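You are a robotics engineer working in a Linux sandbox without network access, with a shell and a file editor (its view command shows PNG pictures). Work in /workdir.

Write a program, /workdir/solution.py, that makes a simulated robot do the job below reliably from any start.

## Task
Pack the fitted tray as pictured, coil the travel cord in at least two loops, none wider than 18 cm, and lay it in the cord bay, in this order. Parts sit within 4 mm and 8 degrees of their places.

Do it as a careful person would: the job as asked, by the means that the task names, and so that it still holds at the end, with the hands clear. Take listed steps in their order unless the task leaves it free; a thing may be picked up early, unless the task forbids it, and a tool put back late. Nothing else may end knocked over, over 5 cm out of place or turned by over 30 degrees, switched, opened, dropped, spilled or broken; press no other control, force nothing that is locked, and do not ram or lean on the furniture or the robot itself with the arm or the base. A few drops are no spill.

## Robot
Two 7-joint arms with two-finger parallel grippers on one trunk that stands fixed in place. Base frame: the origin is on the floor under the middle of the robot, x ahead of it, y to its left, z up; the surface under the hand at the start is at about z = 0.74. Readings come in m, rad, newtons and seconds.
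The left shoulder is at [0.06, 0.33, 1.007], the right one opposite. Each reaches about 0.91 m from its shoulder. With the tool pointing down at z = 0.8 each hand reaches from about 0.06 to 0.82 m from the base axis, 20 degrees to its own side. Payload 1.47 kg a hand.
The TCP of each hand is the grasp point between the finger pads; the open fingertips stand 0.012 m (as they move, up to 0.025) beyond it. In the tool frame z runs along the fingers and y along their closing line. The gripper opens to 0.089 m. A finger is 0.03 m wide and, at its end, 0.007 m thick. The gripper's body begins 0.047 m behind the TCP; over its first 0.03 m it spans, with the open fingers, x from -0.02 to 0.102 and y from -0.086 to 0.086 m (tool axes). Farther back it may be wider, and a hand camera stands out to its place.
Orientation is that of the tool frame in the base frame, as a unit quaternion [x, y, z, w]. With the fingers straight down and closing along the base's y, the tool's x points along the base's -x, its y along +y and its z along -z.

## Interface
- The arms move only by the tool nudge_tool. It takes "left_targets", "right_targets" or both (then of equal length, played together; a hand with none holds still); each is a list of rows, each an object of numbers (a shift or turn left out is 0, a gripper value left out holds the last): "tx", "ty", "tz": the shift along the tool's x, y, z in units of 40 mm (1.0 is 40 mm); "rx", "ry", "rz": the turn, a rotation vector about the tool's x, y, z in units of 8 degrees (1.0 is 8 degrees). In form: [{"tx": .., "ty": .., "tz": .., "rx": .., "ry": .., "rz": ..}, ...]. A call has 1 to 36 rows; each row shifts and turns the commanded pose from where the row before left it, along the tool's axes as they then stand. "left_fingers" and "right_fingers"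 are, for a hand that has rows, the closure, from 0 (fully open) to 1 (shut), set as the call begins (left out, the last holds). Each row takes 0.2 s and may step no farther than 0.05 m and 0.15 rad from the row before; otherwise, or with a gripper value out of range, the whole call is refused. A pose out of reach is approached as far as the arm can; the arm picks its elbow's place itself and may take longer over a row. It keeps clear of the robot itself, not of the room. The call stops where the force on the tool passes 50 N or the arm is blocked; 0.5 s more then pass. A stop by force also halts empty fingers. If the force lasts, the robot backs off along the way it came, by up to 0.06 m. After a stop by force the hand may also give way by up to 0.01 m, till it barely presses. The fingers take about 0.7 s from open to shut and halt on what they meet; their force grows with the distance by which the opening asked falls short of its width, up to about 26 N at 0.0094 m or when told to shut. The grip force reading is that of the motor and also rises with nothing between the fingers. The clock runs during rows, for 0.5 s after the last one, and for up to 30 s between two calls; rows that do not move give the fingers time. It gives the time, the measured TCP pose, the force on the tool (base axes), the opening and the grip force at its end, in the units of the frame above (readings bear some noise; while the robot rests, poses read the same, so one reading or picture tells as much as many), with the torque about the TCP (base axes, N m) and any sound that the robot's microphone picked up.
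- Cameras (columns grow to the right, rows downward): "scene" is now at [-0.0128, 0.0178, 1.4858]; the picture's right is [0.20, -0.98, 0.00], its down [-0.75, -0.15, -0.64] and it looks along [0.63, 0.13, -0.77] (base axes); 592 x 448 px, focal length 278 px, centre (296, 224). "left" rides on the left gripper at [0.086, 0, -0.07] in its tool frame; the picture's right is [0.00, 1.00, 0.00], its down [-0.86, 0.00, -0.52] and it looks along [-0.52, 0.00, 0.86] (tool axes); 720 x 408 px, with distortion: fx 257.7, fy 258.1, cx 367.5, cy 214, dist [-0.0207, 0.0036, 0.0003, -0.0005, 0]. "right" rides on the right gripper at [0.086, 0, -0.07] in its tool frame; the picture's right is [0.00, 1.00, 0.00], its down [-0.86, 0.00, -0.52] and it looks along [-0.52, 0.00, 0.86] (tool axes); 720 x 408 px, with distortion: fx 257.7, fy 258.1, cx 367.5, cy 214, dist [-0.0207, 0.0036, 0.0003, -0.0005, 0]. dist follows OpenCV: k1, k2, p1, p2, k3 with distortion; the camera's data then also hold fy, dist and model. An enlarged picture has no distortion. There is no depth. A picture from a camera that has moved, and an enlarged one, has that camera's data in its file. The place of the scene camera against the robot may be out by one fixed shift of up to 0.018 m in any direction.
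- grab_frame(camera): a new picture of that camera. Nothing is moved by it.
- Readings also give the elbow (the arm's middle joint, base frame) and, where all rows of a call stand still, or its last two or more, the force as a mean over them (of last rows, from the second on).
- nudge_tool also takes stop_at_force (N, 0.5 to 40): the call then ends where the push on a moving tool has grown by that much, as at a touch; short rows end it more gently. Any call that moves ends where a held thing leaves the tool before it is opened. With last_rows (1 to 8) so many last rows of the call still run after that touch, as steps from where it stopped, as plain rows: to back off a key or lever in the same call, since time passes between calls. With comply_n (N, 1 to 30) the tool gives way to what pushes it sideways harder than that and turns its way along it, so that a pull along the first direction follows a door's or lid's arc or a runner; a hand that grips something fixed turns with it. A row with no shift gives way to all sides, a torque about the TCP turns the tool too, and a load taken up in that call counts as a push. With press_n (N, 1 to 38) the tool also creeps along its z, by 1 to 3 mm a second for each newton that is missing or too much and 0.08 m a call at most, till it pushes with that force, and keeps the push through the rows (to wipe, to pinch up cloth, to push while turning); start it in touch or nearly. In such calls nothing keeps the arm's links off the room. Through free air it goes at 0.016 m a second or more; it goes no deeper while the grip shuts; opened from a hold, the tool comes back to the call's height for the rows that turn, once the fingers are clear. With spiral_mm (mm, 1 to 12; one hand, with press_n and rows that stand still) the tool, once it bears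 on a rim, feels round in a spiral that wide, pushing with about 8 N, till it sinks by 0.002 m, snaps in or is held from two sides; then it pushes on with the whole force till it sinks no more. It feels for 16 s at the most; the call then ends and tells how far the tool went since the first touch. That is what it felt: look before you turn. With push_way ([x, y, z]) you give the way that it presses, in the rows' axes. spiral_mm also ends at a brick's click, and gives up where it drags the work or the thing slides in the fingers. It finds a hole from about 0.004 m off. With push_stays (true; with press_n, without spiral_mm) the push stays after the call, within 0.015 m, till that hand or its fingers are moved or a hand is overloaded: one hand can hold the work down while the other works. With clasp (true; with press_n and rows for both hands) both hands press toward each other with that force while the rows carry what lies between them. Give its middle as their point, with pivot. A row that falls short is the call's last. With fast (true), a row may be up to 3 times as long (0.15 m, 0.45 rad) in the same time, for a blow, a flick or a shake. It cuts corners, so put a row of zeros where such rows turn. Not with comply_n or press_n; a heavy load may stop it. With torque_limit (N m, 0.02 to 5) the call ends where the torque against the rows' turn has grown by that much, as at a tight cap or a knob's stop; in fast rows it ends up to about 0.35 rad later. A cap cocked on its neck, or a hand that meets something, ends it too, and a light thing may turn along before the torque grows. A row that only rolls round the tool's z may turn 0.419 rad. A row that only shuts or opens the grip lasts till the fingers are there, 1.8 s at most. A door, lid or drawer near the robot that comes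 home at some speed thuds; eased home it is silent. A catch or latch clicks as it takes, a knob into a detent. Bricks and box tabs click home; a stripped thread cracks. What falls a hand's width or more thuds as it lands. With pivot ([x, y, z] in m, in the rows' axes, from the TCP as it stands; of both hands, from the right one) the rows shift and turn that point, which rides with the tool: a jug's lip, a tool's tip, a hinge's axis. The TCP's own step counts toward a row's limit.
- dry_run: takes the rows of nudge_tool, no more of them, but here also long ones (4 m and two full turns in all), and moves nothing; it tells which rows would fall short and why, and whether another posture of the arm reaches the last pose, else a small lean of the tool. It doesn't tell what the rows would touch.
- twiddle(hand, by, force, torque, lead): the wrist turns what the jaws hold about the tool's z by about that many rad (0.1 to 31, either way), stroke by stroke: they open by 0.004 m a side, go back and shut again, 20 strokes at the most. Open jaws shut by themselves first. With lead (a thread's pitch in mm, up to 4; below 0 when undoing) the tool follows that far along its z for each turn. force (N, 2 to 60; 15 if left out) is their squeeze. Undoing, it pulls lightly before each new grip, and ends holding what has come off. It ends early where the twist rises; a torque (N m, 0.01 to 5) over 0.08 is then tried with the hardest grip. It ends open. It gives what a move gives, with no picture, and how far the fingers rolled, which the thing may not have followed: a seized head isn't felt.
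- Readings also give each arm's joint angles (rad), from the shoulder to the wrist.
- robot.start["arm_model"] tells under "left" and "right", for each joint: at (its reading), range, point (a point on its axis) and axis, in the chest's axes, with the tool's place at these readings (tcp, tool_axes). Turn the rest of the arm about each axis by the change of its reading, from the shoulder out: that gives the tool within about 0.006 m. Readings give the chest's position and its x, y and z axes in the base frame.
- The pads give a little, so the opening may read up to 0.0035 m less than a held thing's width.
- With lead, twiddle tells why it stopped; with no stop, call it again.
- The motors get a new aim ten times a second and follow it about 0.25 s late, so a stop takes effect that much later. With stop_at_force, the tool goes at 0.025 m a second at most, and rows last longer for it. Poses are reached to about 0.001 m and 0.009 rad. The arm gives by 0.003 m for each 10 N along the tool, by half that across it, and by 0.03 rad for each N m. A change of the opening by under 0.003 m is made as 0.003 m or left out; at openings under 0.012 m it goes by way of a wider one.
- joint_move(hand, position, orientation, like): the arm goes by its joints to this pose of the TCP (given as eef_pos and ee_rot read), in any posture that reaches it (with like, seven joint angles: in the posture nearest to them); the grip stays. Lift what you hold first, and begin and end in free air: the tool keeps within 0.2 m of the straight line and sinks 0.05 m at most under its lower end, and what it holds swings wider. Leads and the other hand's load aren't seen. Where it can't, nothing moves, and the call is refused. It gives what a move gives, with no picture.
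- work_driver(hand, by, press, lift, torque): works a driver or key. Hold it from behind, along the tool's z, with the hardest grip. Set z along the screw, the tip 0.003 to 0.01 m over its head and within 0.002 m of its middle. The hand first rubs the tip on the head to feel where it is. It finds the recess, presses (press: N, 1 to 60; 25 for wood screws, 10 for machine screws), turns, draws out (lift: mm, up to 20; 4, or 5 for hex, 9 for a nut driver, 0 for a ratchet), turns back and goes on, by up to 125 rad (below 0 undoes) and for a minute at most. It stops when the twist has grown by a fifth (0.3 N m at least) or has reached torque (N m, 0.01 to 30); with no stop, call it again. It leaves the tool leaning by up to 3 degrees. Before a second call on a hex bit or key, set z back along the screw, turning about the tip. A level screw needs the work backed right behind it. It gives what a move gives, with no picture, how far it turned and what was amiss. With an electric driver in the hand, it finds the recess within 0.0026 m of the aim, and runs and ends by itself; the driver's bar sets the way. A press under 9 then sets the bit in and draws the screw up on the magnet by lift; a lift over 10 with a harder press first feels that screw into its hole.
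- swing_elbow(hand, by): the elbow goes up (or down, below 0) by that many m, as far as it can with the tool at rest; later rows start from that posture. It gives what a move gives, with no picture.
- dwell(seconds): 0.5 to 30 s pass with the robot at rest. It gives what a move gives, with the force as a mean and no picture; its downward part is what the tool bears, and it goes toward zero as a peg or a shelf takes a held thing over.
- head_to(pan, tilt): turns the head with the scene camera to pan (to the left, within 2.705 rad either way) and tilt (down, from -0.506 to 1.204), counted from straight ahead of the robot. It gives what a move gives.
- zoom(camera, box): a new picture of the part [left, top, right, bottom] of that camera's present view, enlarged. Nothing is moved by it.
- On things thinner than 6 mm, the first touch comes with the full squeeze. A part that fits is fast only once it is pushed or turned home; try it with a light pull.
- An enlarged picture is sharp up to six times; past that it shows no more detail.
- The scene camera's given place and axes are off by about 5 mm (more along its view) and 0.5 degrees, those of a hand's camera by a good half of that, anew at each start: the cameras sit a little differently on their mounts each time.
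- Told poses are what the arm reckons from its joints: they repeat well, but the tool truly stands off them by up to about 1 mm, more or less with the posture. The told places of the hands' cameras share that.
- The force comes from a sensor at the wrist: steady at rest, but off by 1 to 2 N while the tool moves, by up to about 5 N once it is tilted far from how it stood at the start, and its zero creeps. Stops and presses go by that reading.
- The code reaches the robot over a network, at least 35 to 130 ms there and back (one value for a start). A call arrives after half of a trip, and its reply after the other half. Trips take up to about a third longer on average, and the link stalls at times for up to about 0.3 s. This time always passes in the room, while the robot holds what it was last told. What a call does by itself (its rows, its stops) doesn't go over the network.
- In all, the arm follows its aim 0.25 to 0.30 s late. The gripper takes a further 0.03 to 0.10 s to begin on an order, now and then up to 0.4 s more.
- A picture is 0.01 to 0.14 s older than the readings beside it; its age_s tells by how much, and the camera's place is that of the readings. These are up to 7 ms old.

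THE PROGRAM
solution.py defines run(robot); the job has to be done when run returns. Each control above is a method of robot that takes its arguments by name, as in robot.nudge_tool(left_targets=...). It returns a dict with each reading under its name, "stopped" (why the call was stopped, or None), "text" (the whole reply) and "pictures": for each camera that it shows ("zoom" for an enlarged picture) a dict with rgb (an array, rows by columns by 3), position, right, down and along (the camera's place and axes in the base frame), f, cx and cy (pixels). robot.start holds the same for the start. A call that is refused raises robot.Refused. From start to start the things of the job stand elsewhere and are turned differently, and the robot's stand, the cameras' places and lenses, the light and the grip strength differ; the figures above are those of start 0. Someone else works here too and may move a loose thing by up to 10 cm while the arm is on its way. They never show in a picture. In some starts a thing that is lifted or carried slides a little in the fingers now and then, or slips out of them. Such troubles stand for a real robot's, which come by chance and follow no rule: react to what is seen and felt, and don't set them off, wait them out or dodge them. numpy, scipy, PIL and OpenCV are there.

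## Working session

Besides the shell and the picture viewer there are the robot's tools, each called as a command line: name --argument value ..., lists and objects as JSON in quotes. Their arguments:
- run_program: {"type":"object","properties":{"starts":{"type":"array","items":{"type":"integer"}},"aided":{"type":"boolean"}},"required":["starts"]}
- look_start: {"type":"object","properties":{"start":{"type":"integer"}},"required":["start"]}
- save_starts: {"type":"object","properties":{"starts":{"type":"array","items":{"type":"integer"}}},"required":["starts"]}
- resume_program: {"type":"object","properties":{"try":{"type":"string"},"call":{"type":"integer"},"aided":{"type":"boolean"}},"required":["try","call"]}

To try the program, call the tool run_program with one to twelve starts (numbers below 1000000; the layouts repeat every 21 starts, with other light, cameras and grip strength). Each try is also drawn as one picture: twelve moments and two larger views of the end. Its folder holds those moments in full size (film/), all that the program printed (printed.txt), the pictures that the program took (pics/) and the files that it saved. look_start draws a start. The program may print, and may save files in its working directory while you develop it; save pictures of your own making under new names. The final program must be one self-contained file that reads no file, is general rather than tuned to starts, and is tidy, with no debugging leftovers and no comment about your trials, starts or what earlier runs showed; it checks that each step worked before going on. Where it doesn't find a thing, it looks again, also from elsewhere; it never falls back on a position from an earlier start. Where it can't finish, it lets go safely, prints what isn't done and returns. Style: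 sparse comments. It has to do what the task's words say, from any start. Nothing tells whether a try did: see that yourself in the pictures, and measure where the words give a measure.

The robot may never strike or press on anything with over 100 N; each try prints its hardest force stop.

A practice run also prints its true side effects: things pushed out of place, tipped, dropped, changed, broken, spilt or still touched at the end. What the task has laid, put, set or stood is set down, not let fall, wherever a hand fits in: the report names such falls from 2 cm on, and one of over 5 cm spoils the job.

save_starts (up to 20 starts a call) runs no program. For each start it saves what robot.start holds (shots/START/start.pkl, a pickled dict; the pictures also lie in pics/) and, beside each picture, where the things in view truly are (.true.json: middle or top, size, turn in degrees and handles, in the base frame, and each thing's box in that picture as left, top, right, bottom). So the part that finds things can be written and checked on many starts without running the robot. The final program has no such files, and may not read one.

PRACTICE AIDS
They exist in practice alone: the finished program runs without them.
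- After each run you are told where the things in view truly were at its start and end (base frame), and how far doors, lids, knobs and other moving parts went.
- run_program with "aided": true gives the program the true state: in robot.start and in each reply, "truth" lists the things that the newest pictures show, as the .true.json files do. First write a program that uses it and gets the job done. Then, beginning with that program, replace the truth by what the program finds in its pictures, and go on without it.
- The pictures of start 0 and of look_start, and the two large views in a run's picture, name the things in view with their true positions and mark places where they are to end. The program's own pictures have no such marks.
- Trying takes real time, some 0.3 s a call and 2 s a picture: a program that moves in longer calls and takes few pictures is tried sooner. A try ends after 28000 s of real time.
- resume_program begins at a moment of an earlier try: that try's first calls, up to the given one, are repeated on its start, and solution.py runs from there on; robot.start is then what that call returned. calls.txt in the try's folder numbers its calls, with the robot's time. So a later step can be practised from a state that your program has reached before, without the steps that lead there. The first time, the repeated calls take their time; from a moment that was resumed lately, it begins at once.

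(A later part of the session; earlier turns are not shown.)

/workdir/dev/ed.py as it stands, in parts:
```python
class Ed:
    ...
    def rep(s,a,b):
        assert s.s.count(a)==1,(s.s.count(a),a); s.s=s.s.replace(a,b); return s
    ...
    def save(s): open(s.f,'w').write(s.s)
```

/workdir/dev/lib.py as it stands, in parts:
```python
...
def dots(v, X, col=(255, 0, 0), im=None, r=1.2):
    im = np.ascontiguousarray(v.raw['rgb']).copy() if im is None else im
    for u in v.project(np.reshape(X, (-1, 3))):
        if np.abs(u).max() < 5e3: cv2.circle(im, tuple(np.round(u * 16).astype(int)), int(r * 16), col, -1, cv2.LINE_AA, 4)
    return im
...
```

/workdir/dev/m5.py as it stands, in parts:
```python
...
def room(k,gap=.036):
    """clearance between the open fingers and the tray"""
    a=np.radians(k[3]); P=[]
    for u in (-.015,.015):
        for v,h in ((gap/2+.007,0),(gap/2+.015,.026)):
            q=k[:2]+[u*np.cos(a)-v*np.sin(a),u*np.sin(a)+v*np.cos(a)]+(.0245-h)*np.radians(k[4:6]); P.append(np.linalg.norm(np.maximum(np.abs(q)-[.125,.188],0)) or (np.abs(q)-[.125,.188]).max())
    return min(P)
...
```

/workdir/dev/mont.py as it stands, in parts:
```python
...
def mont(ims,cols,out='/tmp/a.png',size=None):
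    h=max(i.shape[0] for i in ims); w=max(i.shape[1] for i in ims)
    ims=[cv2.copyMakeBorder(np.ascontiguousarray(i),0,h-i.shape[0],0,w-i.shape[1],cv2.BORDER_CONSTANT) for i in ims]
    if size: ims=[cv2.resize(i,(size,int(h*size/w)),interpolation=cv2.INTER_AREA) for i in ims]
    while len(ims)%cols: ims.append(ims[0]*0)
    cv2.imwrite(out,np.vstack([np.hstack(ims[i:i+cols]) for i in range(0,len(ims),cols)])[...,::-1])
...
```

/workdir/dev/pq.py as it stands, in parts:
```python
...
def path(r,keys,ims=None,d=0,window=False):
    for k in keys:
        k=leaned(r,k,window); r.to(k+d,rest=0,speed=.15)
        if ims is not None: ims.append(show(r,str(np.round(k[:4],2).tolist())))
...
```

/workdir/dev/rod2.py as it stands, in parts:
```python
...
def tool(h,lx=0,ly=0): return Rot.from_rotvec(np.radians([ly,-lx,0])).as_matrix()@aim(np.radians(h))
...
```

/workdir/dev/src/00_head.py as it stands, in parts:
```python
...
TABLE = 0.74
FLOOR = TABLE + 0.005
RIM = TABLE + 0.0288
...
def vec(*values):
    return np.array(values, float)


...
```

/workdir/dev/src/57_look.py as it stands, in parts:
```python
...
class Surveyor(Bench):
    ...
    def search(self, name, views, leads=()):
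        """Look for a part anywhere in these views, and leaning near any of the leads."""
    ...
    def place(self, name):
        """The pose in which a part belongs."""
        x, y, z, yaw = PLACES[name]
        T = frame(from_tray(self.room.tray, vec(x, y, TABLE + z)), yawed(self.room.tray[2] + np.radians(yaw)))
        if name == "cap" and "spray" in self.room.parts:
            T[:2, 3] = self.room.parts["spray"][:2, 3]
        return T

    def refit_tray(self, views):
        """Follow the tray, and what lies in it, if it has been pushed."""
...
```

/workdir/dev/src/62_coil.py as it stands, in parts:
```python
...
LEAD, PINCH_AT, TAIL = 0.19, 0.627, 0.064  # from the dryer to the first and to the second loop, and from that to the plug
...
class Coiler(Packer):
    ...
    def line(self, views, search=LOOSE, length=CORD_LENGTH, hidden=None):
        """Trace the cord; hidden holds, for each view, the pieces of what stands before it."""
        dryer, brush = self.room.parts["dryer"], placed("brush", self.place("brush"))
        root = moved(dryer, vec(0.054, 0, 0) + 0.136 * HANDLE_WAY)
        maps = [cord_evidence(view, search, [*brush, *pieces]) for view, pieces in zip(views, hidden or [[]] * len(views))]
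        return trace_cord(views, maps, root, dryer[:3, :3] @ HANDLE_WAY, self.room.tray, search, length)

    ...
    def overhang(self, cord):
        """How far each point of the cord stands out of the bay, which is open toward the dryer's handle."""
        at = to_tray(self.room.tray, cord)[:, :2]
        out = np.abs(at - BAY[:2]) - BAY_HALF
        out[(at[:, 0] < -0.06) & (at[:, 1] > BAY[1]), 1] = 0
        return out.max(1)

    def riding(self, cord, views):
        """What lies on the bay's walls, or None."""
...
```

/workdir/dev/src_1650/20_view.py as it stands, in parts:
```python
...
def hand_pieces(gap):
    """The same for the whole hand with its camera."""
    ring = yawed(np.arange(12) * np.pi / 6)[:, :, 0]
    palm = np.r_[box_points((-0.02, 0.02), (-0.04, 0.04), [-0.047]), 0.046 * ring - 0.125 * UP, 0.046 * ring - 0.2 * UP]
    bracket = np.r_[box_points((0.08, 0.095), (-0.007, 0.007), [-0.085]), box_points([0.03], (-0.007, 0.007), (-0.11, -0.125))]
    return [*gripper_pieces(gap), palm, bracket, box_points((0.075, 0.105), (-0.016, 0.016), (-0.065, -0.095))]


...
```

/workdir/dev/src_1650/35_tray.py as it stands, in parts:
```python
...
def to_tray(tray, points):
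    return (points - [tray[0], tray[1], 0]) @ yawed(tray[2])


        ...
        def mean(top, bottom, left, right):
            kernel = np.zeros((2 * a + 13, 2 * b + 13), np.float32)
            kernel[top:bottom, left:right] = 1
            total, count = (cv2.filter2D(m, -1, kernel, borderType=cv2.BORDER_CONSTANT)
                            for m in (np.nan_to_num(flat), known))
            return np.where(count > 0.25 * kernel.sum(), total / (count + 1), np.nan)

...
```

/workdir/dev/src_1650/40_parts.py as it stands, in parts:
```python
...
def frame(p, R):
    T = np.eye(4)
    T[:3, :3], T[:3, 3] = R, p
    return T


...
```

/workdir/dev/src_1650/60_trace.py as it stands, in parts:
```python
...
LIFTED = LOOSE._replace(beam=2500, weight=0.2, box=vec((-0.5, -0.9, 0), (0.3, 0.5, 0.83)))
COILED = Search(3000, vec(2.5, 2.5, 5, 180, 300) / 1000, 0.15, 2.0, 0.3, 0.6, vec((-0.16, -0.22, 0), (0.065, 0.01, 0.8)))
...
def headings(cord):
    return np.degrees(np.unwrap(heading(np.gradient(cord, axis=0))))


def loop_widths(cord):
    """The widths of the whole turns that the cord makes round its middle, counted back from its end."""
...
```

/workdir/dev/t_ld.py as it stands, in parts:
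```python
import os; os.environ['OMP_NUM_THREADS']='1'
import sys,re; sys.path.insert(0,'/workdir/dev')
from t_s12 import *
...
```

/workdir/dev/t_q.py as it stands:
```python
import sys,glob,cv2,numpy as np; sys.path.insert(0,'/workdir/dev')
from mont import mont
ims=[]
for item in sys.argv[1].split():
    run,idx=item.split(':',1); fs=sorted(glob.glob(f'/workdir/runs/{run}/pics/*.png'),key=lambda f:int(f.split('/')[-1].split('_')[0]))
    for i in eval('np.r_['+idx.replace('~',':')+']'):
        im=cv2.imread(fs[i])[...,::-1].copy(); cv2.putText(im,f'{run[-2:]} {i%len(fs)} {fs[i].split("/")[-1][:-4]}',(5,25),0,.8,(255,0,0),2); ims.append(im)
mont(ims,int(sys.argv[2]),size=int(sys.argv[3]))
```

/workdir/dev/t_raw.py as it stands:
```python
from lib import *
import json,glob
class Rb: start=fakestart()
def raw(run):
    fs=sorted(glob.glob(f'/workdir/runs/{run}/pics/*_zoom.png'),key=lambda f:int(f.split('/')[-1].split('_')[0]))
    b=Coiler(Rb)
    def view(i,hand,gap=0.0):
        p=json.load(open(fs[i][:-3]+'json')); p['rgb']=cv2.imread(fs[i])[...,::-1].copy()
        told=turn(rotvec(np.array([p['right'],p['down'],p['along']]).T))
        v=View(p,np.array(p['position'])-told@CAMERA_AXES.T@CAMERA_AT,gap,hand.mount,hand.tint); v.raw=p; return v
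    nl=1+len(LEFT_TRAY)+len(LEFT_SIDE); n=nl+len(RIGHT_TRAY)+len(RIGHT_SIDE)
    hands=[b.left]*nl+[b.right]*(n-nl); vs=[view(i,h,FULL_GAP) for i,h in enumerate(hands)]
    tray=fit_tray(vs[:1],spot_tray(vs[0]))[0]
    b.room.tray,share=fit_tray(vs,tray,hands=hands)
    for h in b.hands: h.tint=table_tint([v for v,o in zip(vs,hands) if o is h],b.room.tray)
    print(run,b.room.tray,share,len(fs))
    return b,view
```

View /tmp/a.png

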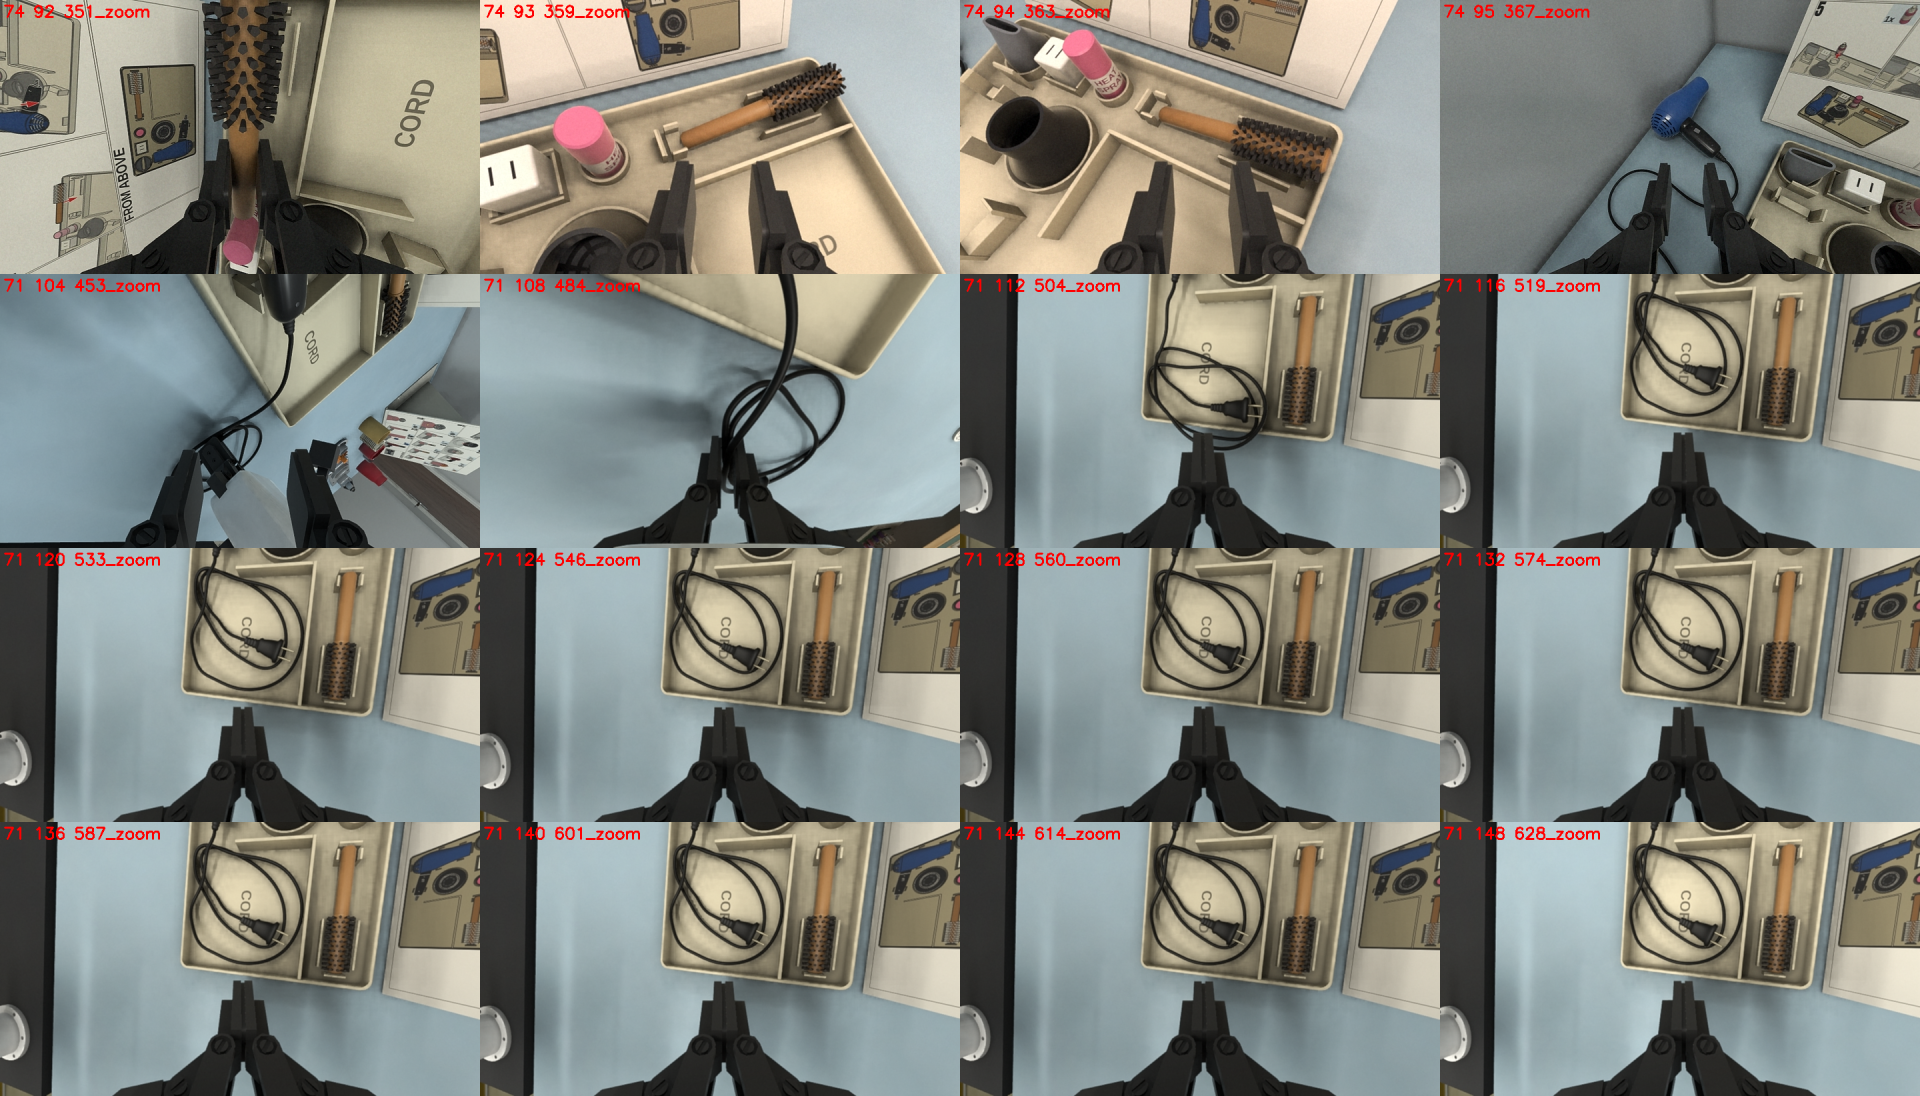

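```bash
cd /workdir && sed -i "s/pics\/\*_zoom.png'),key=lambda f:int(f.split('\/')\[-1\].split('_')\[0\]))/pics\/*.png'),key=lambda f:int(f.split('\/')[-1].split('_')[0]))/; s/vs=\[view(i,h,FULL_GAP) for/vs=[view(i+3,h,FULL_GAP) for/" dev/t_raw.py && (python3 dev/t_b1.py > /tmp/b1.txt 2>&1 &) ; cat > dev/t_c1.py <<'EOF'
from t_raw import *
b,view=raw('066_start71'); ims=[]; out=[]
for i in (110,114,146):
    vs=[view(j,b.right) for j in range(i,i+4)]
    b.refit_tray(vs); b.room.parts['dryer']=b.place('dryer')
    cord,sup=b.line(vs,COILED)
    print(i,sup.mean(),sup.min(),np.ptp(headings(cord)[[0,-1]])/360,loop_widths(cord),b.overhang(cord).max(),b.overhang(cord).argmax(),b.riding(cord,vs))
    ims+=[dots(vs[0],cord),dots(vs[3],cord)]; out.append(to_tray(b.room.tray,cord))
np.save('/tmp/c71.npy',out)
mont(ims,2,size=800)
EOF
python3 dev/t_c1.py; sleep 5; cat /tmp/b1.txt; sed -n 76,84p dev/src/60_trace.py
```

```text
066_start71 [ 0.6257  0.06   -0.0015] 0.9087158329035585 150
110 0.7866084998304194 0.39011502265930176 2.205887511253668 [np.float64(0.16943306428058802), np.float64(0.17188634572103914)] 0.025104697420898894 73 Rider(point=array([ 0.6249, -0.1474,  0.7956]), heading=np.float64(362.5927200981061), opening=0.026, outside=array([[ 0.5711, -0.1254,  0.7956],
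       [ 0.5788, -0.1314,  0.7978],
       [ 0.5871, -0.1369,  0.7989],
       [ 0.5959, -0.1417,  0.7989],
       [ 0.6053, -0.1448,  0.7978],
       [ 0.615 , -0.147 ,  0.7967],
       [ 0.6249, -0.1474,  0.7956],
       [ 0.6348, -0.1461,  0.7945],
       [ 0.6442, -0.143 ,  0.7934],
       [ 0.6528, -0.1384,  0.7913],
       [ 0.6602, -0.1324,  0.788 ],
       [ 0.6664, -0.1253,  0.7848],
       [ 0.6712, -0.1172,  0.7815],
       [ 0.6745, -0.1083,  0.7783],
       [ 0.6762, -0.099 ,  0.775 ],
       [ 0.6744, -0.0894,  0.7729]]), lift=0.004)
114 0.8189085418527776 0.4114862084388733 2.220211456131939 [np.float64(0.17069885072567764), np.float64(0.19209891447853772)] 0.0004509269964271395 35 None
146 0.8077505826950073 0.48956298828125 2.2058875112536693 [np.float64(0.16907690098247033), np.float64(0.18900880319599686)] 0.0 0 None
066_start74 [ 0.6761  0.061  -0.0002] 0.9276795005202914 135
[-0.0217 -0.      0.0155] 0.7575 [(array([-0.075 , -0.008 ,  0.0075]), array([-0.071 ,  0.008 ,  0.0235])), (array([-0.071 , -0.008 ,  0.0075]), array([0.007 , 0.008 , 0.0235])), (array([ 0.007 , -0.0157, -0.0002]), array([0.073 , 0.0157, 0.0312]))]
end flat [2.9894 2.0219 0.    ] 0.44 0.77
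     [-0.884   0.475   1.0738] [ 0.   0.  -0.5] 0.39 0.74
     [8.8294 1.8092 5.1908] [-0.  -7.7 -0. ] 0.41 0.77
     [14.5535  0.7875  2.2304] [ 0.1 -8.6  2.4] 0.63 0.85
     [22.3485  1.2349  3.157 ] [  0.1 -10.7   1.2] 0.5 0.82
     [-5.1987  0.7268  5.3045] [ 0.   3.8 -1. ] 0.33 0.68
     [-14.1637  -0.1154   7.3841] [-0.   6.4  1.2] 0.29 0.64
bay flat [ 1.3201 -1.9968  0.    ] 0.57 0.75
     [-0.196  -2.4316 -0.6144] [ 0.  -1.   1.2] 0.56 0.74
     [ 7.1163 -2.9509  4.6815] [ 0.1 -7.1  2.2] 0.47 0.7
     [17.5444 -1.8421  3.7442] [ 0.1 -9.4  1.6] 0.5 0.73
     [23.5032 -2.2564  5.9828] [ 0.1 -6.4  2.4] 0.47 0.72
     [-6.5937 -2.1213  7.209 ] [-0.   4.8  0.2] 0.42 0.64
     [-15.5371  -2.2173   9.2898] [ 0.   5.  -0.3] 0.35 0.58
066_start72 [0.6256 0.0614 0.0015] 0.9411148913896885 114
end flat [-3.0199  0.2902  0.    ] 0.69 0.87
     [ 0.9472  0.1936 -0.0258] [0.  1.9 1.7] 0.65 0.87
     [ 7.4254 -0.7218  5.0943] [ 0.1 -3.5  2.2] 0.35 0.73
     [18.1413  0.1161  4.4843] [ 0.1 -5.1  1.4] 0.28 0.65
     [22.4443  0.6125  3.4324] [ 0.1 -5.3  1.2] 0.24 0.63
     [-5.2941  0.5536  4.8834] [ 0.   2.3 -0.8] 0.52 0.81
     [-15.2805   0.5589   5.5127] [ 0.   3.8 -0. ] 0.42 0.75
def loop_widths(cord):
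    """The widths of the whole turns that the cord makes round its middle, counted back from its end."""
    angle = np.unwrap(heading(cord - cord[len(cord) // 5:].mean(0)))
    turns = np.abs(angle - angle[-1]) // (2 * np.pi)
    loops = [cord[turns == n, :2] for n in range(int(turns.max()))]
    return [np.linalg.norm(loop[:, None] - loop, axis=2).max() for loop in loops]
```

View /tmp/a.png

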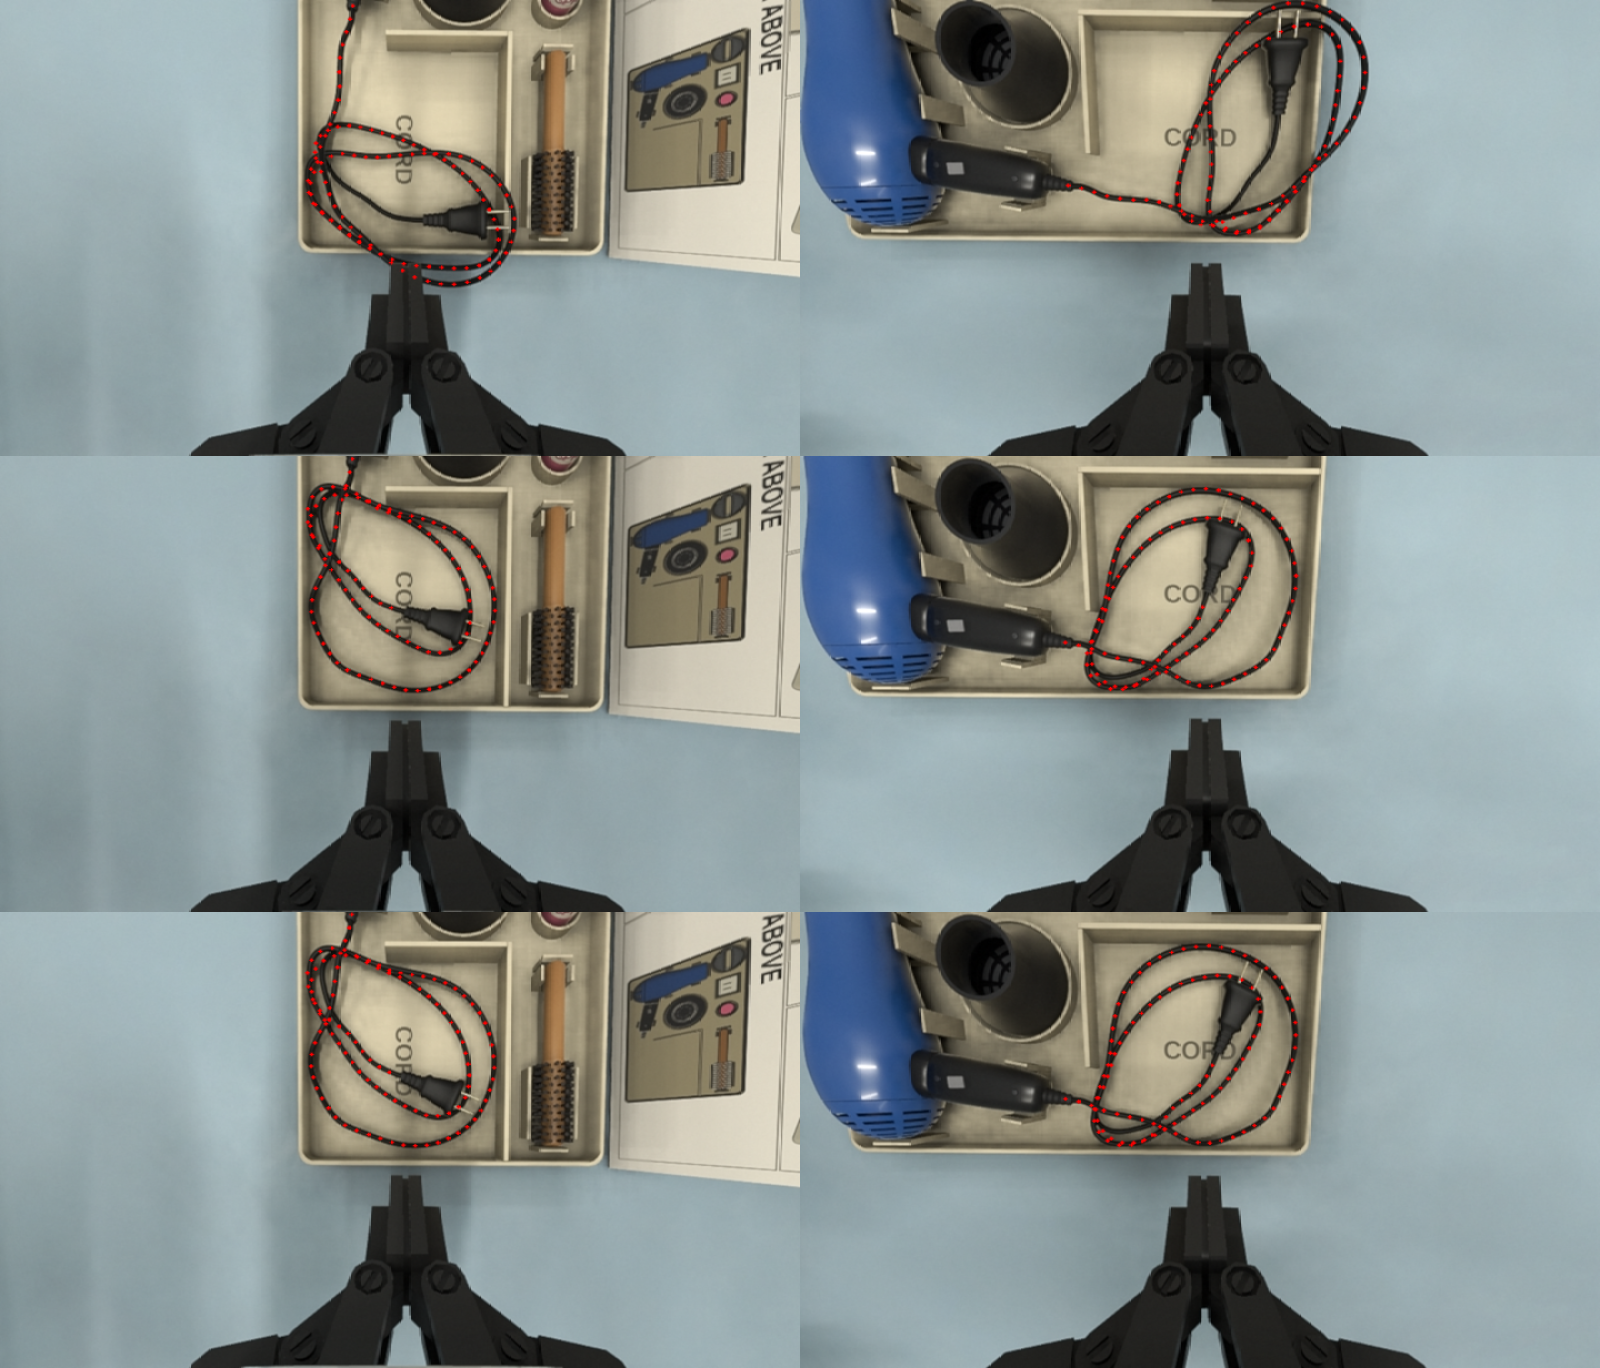

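```bash
cd /workdir && ls runs/066_start79/pics/*.png | wc -l; python3 dev/t_q.py "066_start79:88~124" 6 320; sed -n '/def make_loop/,/def clamp/p' dev/src/62_coil.py | grep -v '#D'
```

```text
220
    def make_loop(self):
        """Lay the cord's end across it; gives the crossing."""
        self.lead(self.unwind(), STRETCH, False)
        self.lead(self.find_plug(from_tray(self.room.tray, STRETCH[-1, :3])), AROUND, True)
        for slack in (0.0095, 0.0095, 0.012, 0.018):
            cord, plug = self.trace()
            cross = crossing(cord)
            if cross and abs(cross.tail - TAIL) < slack and abs(cross.first - PINCH_AT) < slack + 0.004:
                return cross
            if np.linalg.norm(cord[-1] - plug[:3, 3]) > 0.08 or headings(cord)[-1] < 150:
                break
            shift = (cord[round(PINCH_AT / CORD_STEP)] - cord[round((CORD_LENGTH - TAIL - SPRING) / CORD_STEP)]) * [1, 1, 0]
            self.lead(plug, [self.key(plug[:3, 3] - 0.006 * plug[:3, 0] + shift + 0.035 * UP, self.course(plug))], True)
        raise Trouble("the cord does not stay in a loop")

    def clamp(self):
```

View /tmp/a.png

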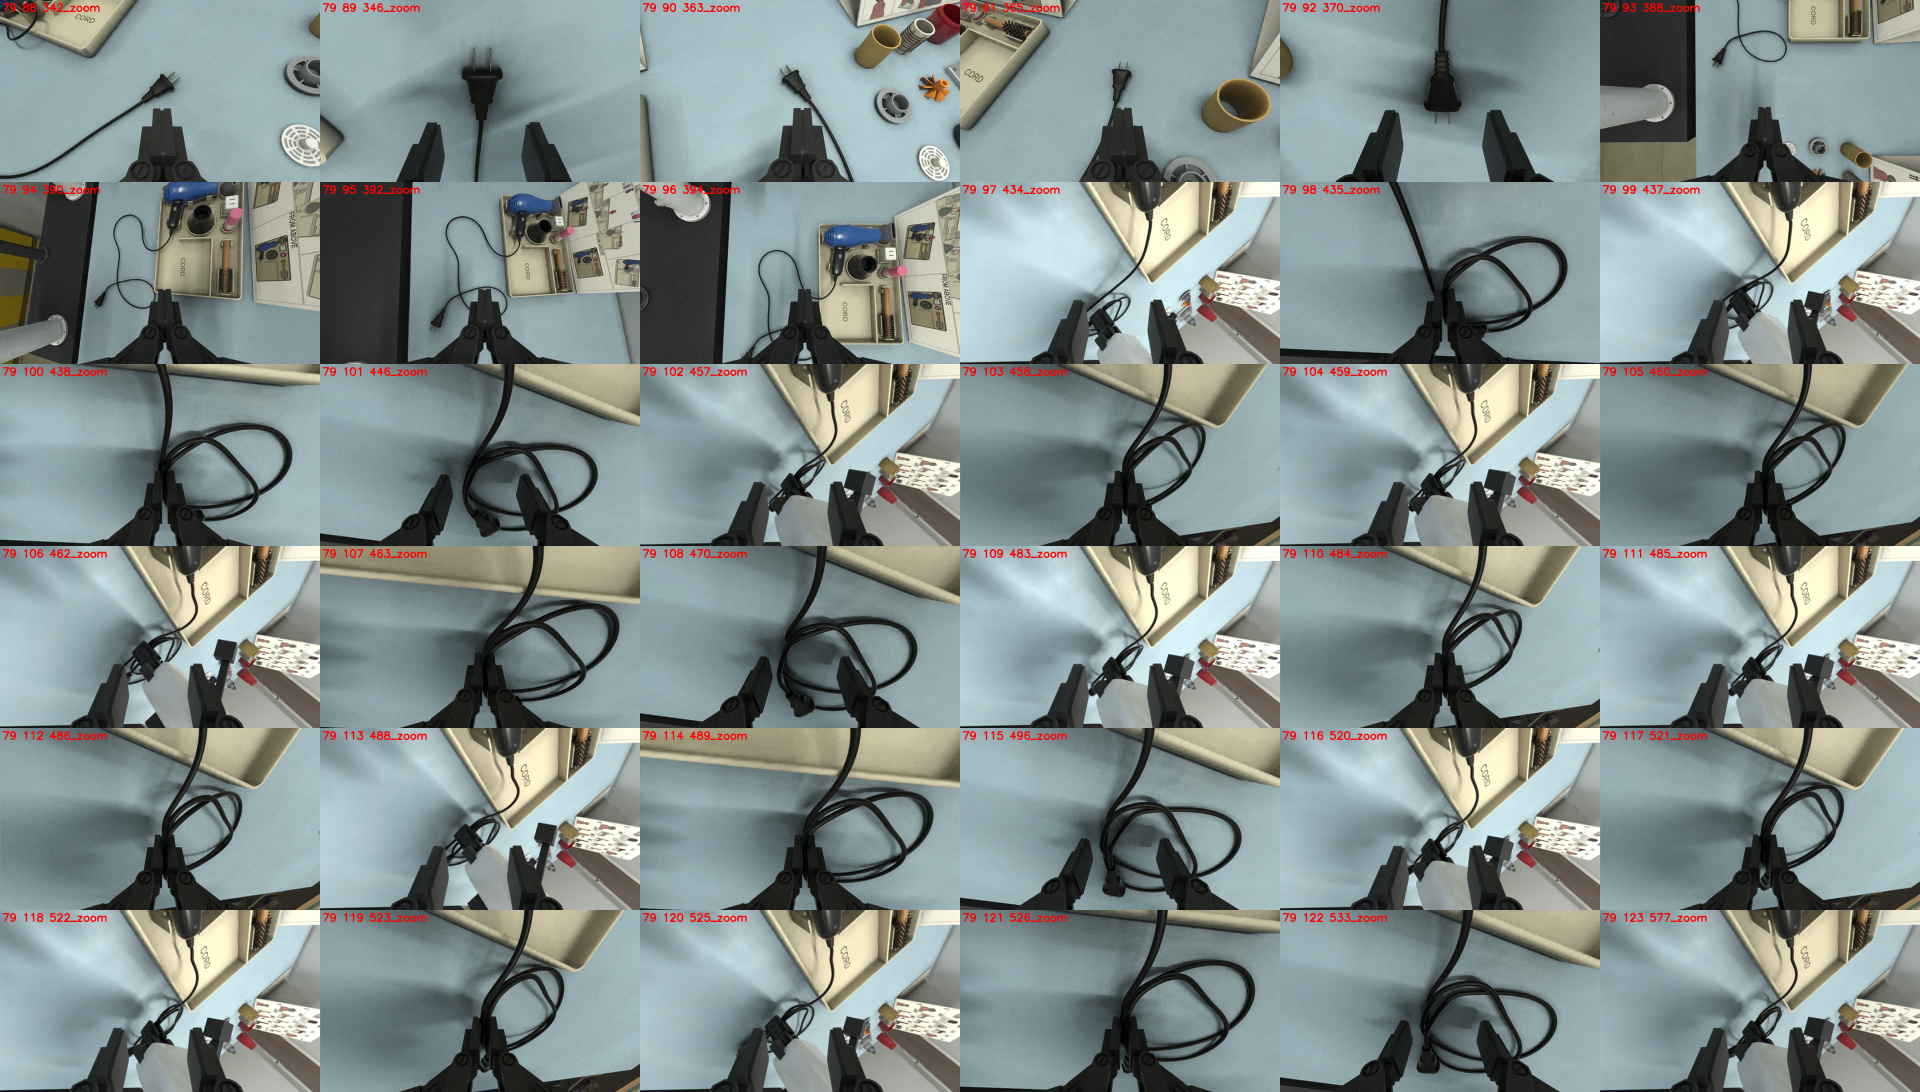

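```bash
cd /workdir && cat > dev/t_l1.py <<'EOF'
from t_raw import *
b,view=raw('066_start79'); ims=[]
b.refit_tray([view(i,b.right) for i in (94,95,96)]); b.room.parts['dryer']=b.place('dryer'); print(b.room.tray)
for i in (102,109,116,123,130,137):
    L,Rr=view(i,b.left,.05),view(i+1,b.right,.0045)
    way=[Rr.tcp+piece@Rr.tool.T for piece in hand_pieces(.0045)]
    for length in (LEAD-.04,LEAD-.02,LEAD):
        c=b.line([L,Rr],LIFTED,length,[way,[]])[0]
        print(i,length,((c[-1]-Rr.tcp)@Rr.tool*1000).round(),((c[::3,2]-TABLE)*1000).round(),round(Rr.tcp[2]-TABLE,3),to_tray(b.room.tray,Rr.tcp))
        if length<.16: ims+=[dots(L,c),dots(Rr,c)]
mont(ims,4,size=480)
EOF
python3 dev/t_l1.py; diff <(sed -n '/def holds_lead/,/def let_go/p' dev/src_1330/62_coil.py) <(sed -n '/def holds_lead/,/def let_go/p' dev/src/62_coil.py); grep -n "LIFTED =" dev/src/60_trace.py
```

```text
066_start79 [0.6253 0.059  0.0006] 0.934010152284264 220
[ 0.6248  0.055  -0.0026]
102 0.15 [49. 11. 20.] [43. 43. 43. 43. 45. 45.] 0.062 [-0.2063 -0.0845  0.8015]
102 0.17 [31.  3. 18.] [43. 43. 43. 43. 45. 45.] 0.062 [-0.2063 -0.0845  0.8015]
102 0.19 [13. -0. 10.] [43. 43. 43. 43. 45. 45. 48.] 0.062 [-0.2063 -0.0845  0.8015]
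109 0.15 [112.  67.  75.] [41. 34. 22. 10.  7.  7.] 0.061 [-0.2073 -0.0933  0.8012]
109 0.17 [105.  78.  80.] [43. 39. 21.  7.  5.  5.] 0.061 [-0.2073 -0.0933  0.8012]
109 0.19 [83. 82. 80.] [43. 39. 21.  7.  5.  5.  5.] 0.061 [-0.2073 -0.0933  0.8012]
116 0.15 [112.  70.  72.] [41. 34. 20. 10.  9.  9.] 0.06 [-0.2077 -0.0935  0.8002]
116 0.17 [105.  84.  78.] [41. 34. 20.  7.  6.  6.] 0.06 [-0.2077 -0.0935  0.8002]
116 0.19 [87. 90. 80.] [43. 40. 25. 10.  6.  6.  6.] 0.06 [-0.2077 -0.0935  0.8002]
123 0.15 [110.  68.  75.] [41. 34. 20.  9.  6.  6.] 0.061 [-0.2066 -0.0935  0.8007]
123 0.17 [100.  76.  77.] [43. 39. 21.  7.  5.  5.] 0.061 [-0.2066 -0.0935  0.8007]
123 0.19 [75. 73. 76.] [41. 34. 20.  7.  6.  6.  6.] 0.061 [-0.2066 -0.0935  0.8007]
130 0.15 [109.  71.  76.] [41. 38. 28. 19. 13.  6.] 0.061 [-0.2074 -0.0929  0.8013]
130 0.17 [104.  80.  79.] [43. 39. 21.  8.  5.  7.] 0.061 [-0.2074 -0.0929  0.8013]
130 0.19 [80. 78. 78.] [43. 39. 21.  8.  6.  6.  6.] 0.061 [-0.2074 -0.0929  0.8013]
137 0.15 [108.  68.  71.] [41. 34. 20. 10.  9.  9.] 0.06 [-0.2067 -0.093   0.8003]
137 0.17 [104.  78.  78.] [43. 39. 21.  7.  5.  5.] 0.06 [-0.2067 -0.093   0.8003]
137 0.19 [81. 80. 78.] [43. 39. 21.  7.  5.  5.  5.] 0.06 [-0.2067 -0.093   0.8003]
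3,6c3,5
<         hand, cord = self.right, self.watch(LEAD)
<         lead = (cord - hand.p) @ hand.R
<         log("lead", lead[np.abs(lead[:, 0] - 0.03).argmin()] * 1000, np.abs(lead[:, 0] - 0.03).argmin(), round(cord[14, 2] - TABLE, 3), hand.gap, NCALL[0])  #D
<         return lead[np.abs(lead[:, 0] - 0.03).argmin(), 2] < 0.031 or cord[round(0.14 / CORD_STEP), 2] > TABLE + 0.04
---
>         end = self.watch(LEAD - 0.04)[-1]
>         log("lead", (end - self.right.p) @ self.right.R * 1000, round(end[2] - TABLE, 3), self.right.gap, NCALL[0])  #D
>         return end[2] > TABLE + 0.03
10:LIFTED = LOOSE._replace(beam=2500, weight=0.2, box=vec((-0.5, -0.9, 0), (0.3, 0.5, 0.83)))
```

View /tmp/a.png

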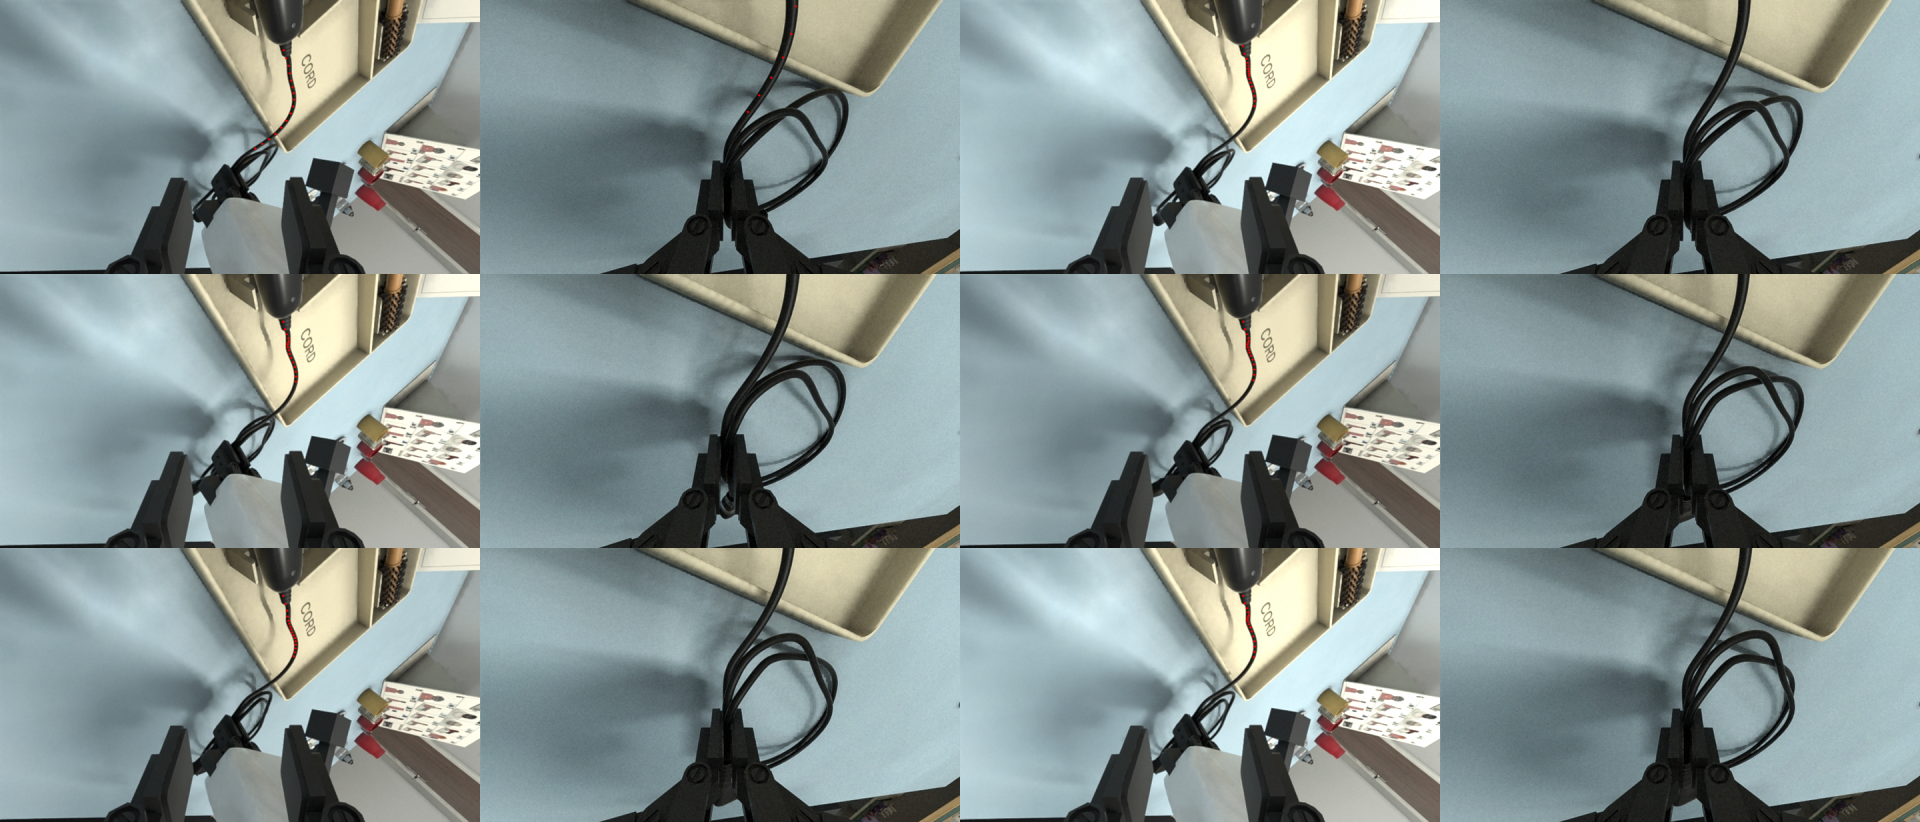

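```bash
cd /workdir && sed -n 1,70p dev/src/60_trace.py; ls dev/t_*lead* dev/t_l* 2>/dev/null
```

```text
# ---------------------------------------------------------------- tracing the cord

CORD_LENGTH = 1.10
CORD_STEP = 0.01
UNSEEN = 0.45
# A search's breadth and grain, the usual bend, the price of height, the grey that counts as black,
# the worth of a broad black patch, and its box in the tray's frame.
Search = collections.namedtuple("Search", "beam grain curl weight dark patch box")
LOOSE = Search(1200, vec(2, 2, 3, 150, 150) / 1000, 0, 3.5, 0.36, UNSEEN, vec((-0.5, -0.9, 0), (0.3, 0.5, 0.79)))
LIFTED = LOOSE._replace(beam=2500, weight=0.2, box=vec((-0.5, -0.9, 0), (0.3, 0.5, 0.83)))
COILED = Search(3000, vec(2.5, 2.5, 5, 180, 300) / 1000, 0.15, 2.0, 0.3, 0.6, vec((-0.16, -0.22, 0), (0.065, 0.01, 0.8)))


def cord_evidence(view, search, hidden):
    """Per pixel: 1 on thin black lines, about a half where it cannot be told, else 0."""
    grey = view.rgb.mean(2)
    width = view.f * 0.005 / max(view.p[2] - FLOOR, 0.1)
    ground = cv2.morphologyEx(grey, cv2.MORPH_CLOSE, disc(2.2 * width))
    black = np.clip(2 - grey / np.median(grey) / search.dark, 0, 1)
    thin = np.clip((0.85 - grey / (ground + 1)) / 0.45, 0, 1)
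    evidence = black * np.maximum(thin, search.patch)
    evidence[view.gripper() | view.cover(hidden)] = UNSEEN
    return cv2.GaussianBlur(evidence.astype(np.float32), (0, 0), 0.25 * width)


def doubt(seen):
    return 3 * ((1 - seen) ** 2).mean(0)


def trace_cord(views, maps, root, way, tray, search, length):
    """The cord's middle line from its root on, by a beam search over all views; with its support."""
    beam = search.beam
    widths = [view.f * 0.0035 / (view.p[2] - FLOOR) for view in views]
    bends = np.array(list(itertools.product(np.arange(-4, 5) * 0.09, np.arange(-2, 3) * 0.11)))
    shifts = box_points(*[np.arange(-3, 4) * 0.002] * 3)
    paths = (root + shifts)[:, None]
    angles = np.tile([heading(way), np.arcsin(way[2])], (len(paths), 1))
    last, cost, support = np.zeros((len(paths), 2)), 2e4 * (shifts ** 2).sum(1), np.zeros((len(paths), 0))
    for n in range(int(round(length / CORD_STEP))):
        odd = bends - [search.curl * (n > 12), 0]
        a = angles[:, None] + bends
        step = CORD_STEP * np.stack([np.cos(a[..., 0]) * np.cos(a[..., 1]),
                                     np.sin(a[..., 0]) * np.cos(a[..., 1]), np.sin(a[..., 1])], -1)
        ends = paths[:, -1, None] + step
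        seen = np.array([sample(m, v.project(np.stack([ends, ends - step / 2])), UNSEEN).mean(0)
                         for m, v in zip(maps, views)])
        at = to_tray(tray, ends)
        height = at[..., 2] - np.where((np.abs(at[..., :2]) < TRAY_HALF).all(-1), FLOOR, TABLE) - 0.0025
        prior = (cost[:, None] + 2 * ((odd ** 2).sum(1) + ((bends - last[:, None]) ** 2).sum(-1))
                 + search.weight * np.abs(height) + 150 * np.maximum(-0.002 - height, 0)
                 + 100 * np.abs(at - np.clip(at, *search.box)).sum(-1))
        picks = np.argsort((prior + doubt(seen)).ravel())[:8 * beam]
        cells = np.c_[ends.reshape(-1, 3)[picks], a.reshape(-1, 2)[picks]] / search.grain
        picks = picks[np.sort(np.unique(cells.round() @ 1009.0 ** np.arange(5), return_index=True)[1])]
        i, j = np.unravel_index(picks[:3 * beam], prior.shape)
        seen = seen[:, i, j]
        if paths.shape[1] > 12:
            for k, view in enumerate(views):  # pixels that the path already explains count less
                old, new = view.project(paths[:, :-10]), view.project(ends[i, j])[:, None]
                near = np.clip(((old[i] - new) ** 2).sum(-1).argmin(1), 1, old.shape[1] - 2)
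                along, off = unit(old[i, near + 1] - old[i, near - 1]), new[:, 0] - old[i, near]
                off -= along * np.clip((off * along).sum(1), -2 * widths[k], 2 * widths[k])[:, None]
                seen[k] *= np.clip(np.linalg.norm(off, axis=1) / widths[k], 0.55, 1)
        total = prior[i, j] + doubt(seen)
        keep = np.argsort(total)[:beam]
        i, j, cost = i[keep], j[keep], total[keep]
        paths, angles, last = np.concatenate([paths[i], ends[i, j, None]], 1), a[i, j], bends[j]
        support = np.c_[support[i], seen.mean(0)[keep]]
    return paths[0], support[0]

dev/t_l1.py
dev/t_ld.py
dev/t_lead.py
dev/t_lead.py
dev/t_low.py
```

```bash
cd /workdir && cat dev/t_ld.py; cat > /tmp/e4.py <<'EOF'
import sys; sys.path.insert(0,'/workdir/dev')
from ed import Ed
e=Ed('60_trace.py')
e.rep('''# the worth of a broad black patch, and its box in the tray's frame.''','''# the worth of a broad black patch, its box in the tray's frame, and how low it goes within the tray.''')
e.rep('"beam grain curl weight dark patch box"','"beam grain curl weight dark patch box floor", defaults=[FLOOR]')
e.rep("box=vec((-0.5, -0.9, 0), (0.3, 0.5, 0.83)))","box=vec((-0.5, -0.9, 0), (0.3, 0.5, 0.83)), floor=RIM - 0.002)")
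e.rep("TRAY_HALF).all(-1), FLOOR, TABLE) - 0.0025","TRAY_HALF).all(-1), search.floor, TABLE) - 0.0025")
e.save()
EOF
python3 /tmp/e4.py; python3 dev/t_l1.py; nproc
```

```text
import os; os.environ['OMP_NUM_THREADS']='1'
import sys,re; sys.path.insert(0,'/workdir/dev')
from t_s12 import *
import glob, multiprocessing as mp
cv2.setNumThreads(1)
RUNS=[x.split('/')[-1] for p in ('055','056','057') for x in sorted(glob.glob(f'runs/{p}*'))]
def one(run):
    b=bench(run); V=None; out=[]; L=open(f'runs/{run}/log.txt').read().split('\n')
    for k,ln in enumerate(L):
        if ln.startswith('lead '):
            V=V or load(run); n=int(ln.split('#')[-1]); l,r=V[n-2],V[n-1]; way=[r.tcp+p@r.tool.T for p in hand_pieces(r.gap)]
            cord,sup=b.line([l,r],LIFTED,LEAD,[way,[]]); t=(cord-r.tcp)@r.tool*1000
            z=[np.round(t[np.abs(t[:,0]-x).argmin(),1:]).astype(int).tolist() for x in (70,60,50,40,30)]
            nxt=next((x[:12] for x in L[k:] if x.startswith(('strays','lower','TROUBLE'))),'')
            out.append(f"{run[1:3]}_{run[-2:]}:{n} {z} z{np.round((cord[[10,12,14],2]-TABLE)*1000).astype(int)} {nxt}")
    return out[:3]
if __name__=='__main__':
    with mp.Pool(2) as p: print('\n'.join(sum(p.map(one,RUNS,1),[])))
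066_start79 [0.6253 0.059  0.0006] 0.934010152284264 220
[ 0.6248  0.055  -0.0026]
102 0.15 [38.  7. 19.] [43. 46. 50. 48. 45. 45.] 0.062 [-0.2063 -0.0845  0.8015]
102 0.17 [22. -1. 12.] [43. 46. 50. 47. 44. 44.] 0.062 [-0.2063 -0.0845  0.8015]
102 0.19 [10. -2. 17.] [41. 41. 41. 44. 44. 44. 44.] 0.062 [-0.2063 -0.0845  0.8015]
109 0.15 [44.  7. 21.] [43. 46. 50. 50. 46. 43.] 0.061 [-0.2073 -0.0933  0.8012]
109 0.17 [27. -1. 14.] [43. 46. 50. 50. 46. 44.] 0.061 [-0.2073 -0.0933  0.8012]
109 0.19 [ 9. -0. 16.] [45. 45. 47. 47. 46. 43. 45.] 0.061 [-0.2073 -0.0933  0.8012]
116 0.15 [46. 13. 23.] [45. 45. 50. 54. 48. 42.] 0.06 [-0.2077 -0.0935  0.8002]
116 0.17 [27.  9. 26.] [45. 45. 50. 54. 48. 42.] 0.06 [-0.2077 -0.0935  0.8002]
116 0.19 [ 9. -1. 16.] [45. 45. 50. 54. 48. 45. 45.] 0.06 [-0.2077 -0.0935  0.8002]
123 0.15 [48.  9. 26.] [45. 45. 47. 44. 41. 37.] 0.061 [-0.2066 -0.0935  0.8007]
123 0.17 [33. -1. 15.] [45. 45. 47. 44. 41. 41.] 0.061 [-0.2066 -0.0935  0.8007]
123 0.19 [15.  0. 20.] [41. 41. 41. 41. 41. 41. 41.] 0.061 [-0.2066 -0.0935  0.8007]
130 0.15 [52. 10. 26.] [45. 45. 45. 45. 42. 38.] 0.061 [-0.2074 -0.0929  0.8013]
130 0.17 [34.  1. 23.] [45. 45. 45. 45. 42. 38.] 0.061 [-0.2074 -0.0929  0.8013]
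130 0.19 [17. -1. 18.] [45. 45. 45. 44. 41. 37. 41.] 0.061 [-0.2074 -0.0929  0.8013]
137 0.15 [46.  8. 23.] [43. 45. 48. 46. 43. 40.] 0.06 [-0.2067 -0.093   0.8003]
137 0.17 [28.  3. 14.] [43. 45. 48. 46. 43. 43.] 0.06 [-0.2067 -0.093   0.8003]
137 0.19 [15. -1. 14.] [43. 43. 43. 43. 42. 42. 45.] 0.06 [-0.2067 -0.093   0.8003]
2
```

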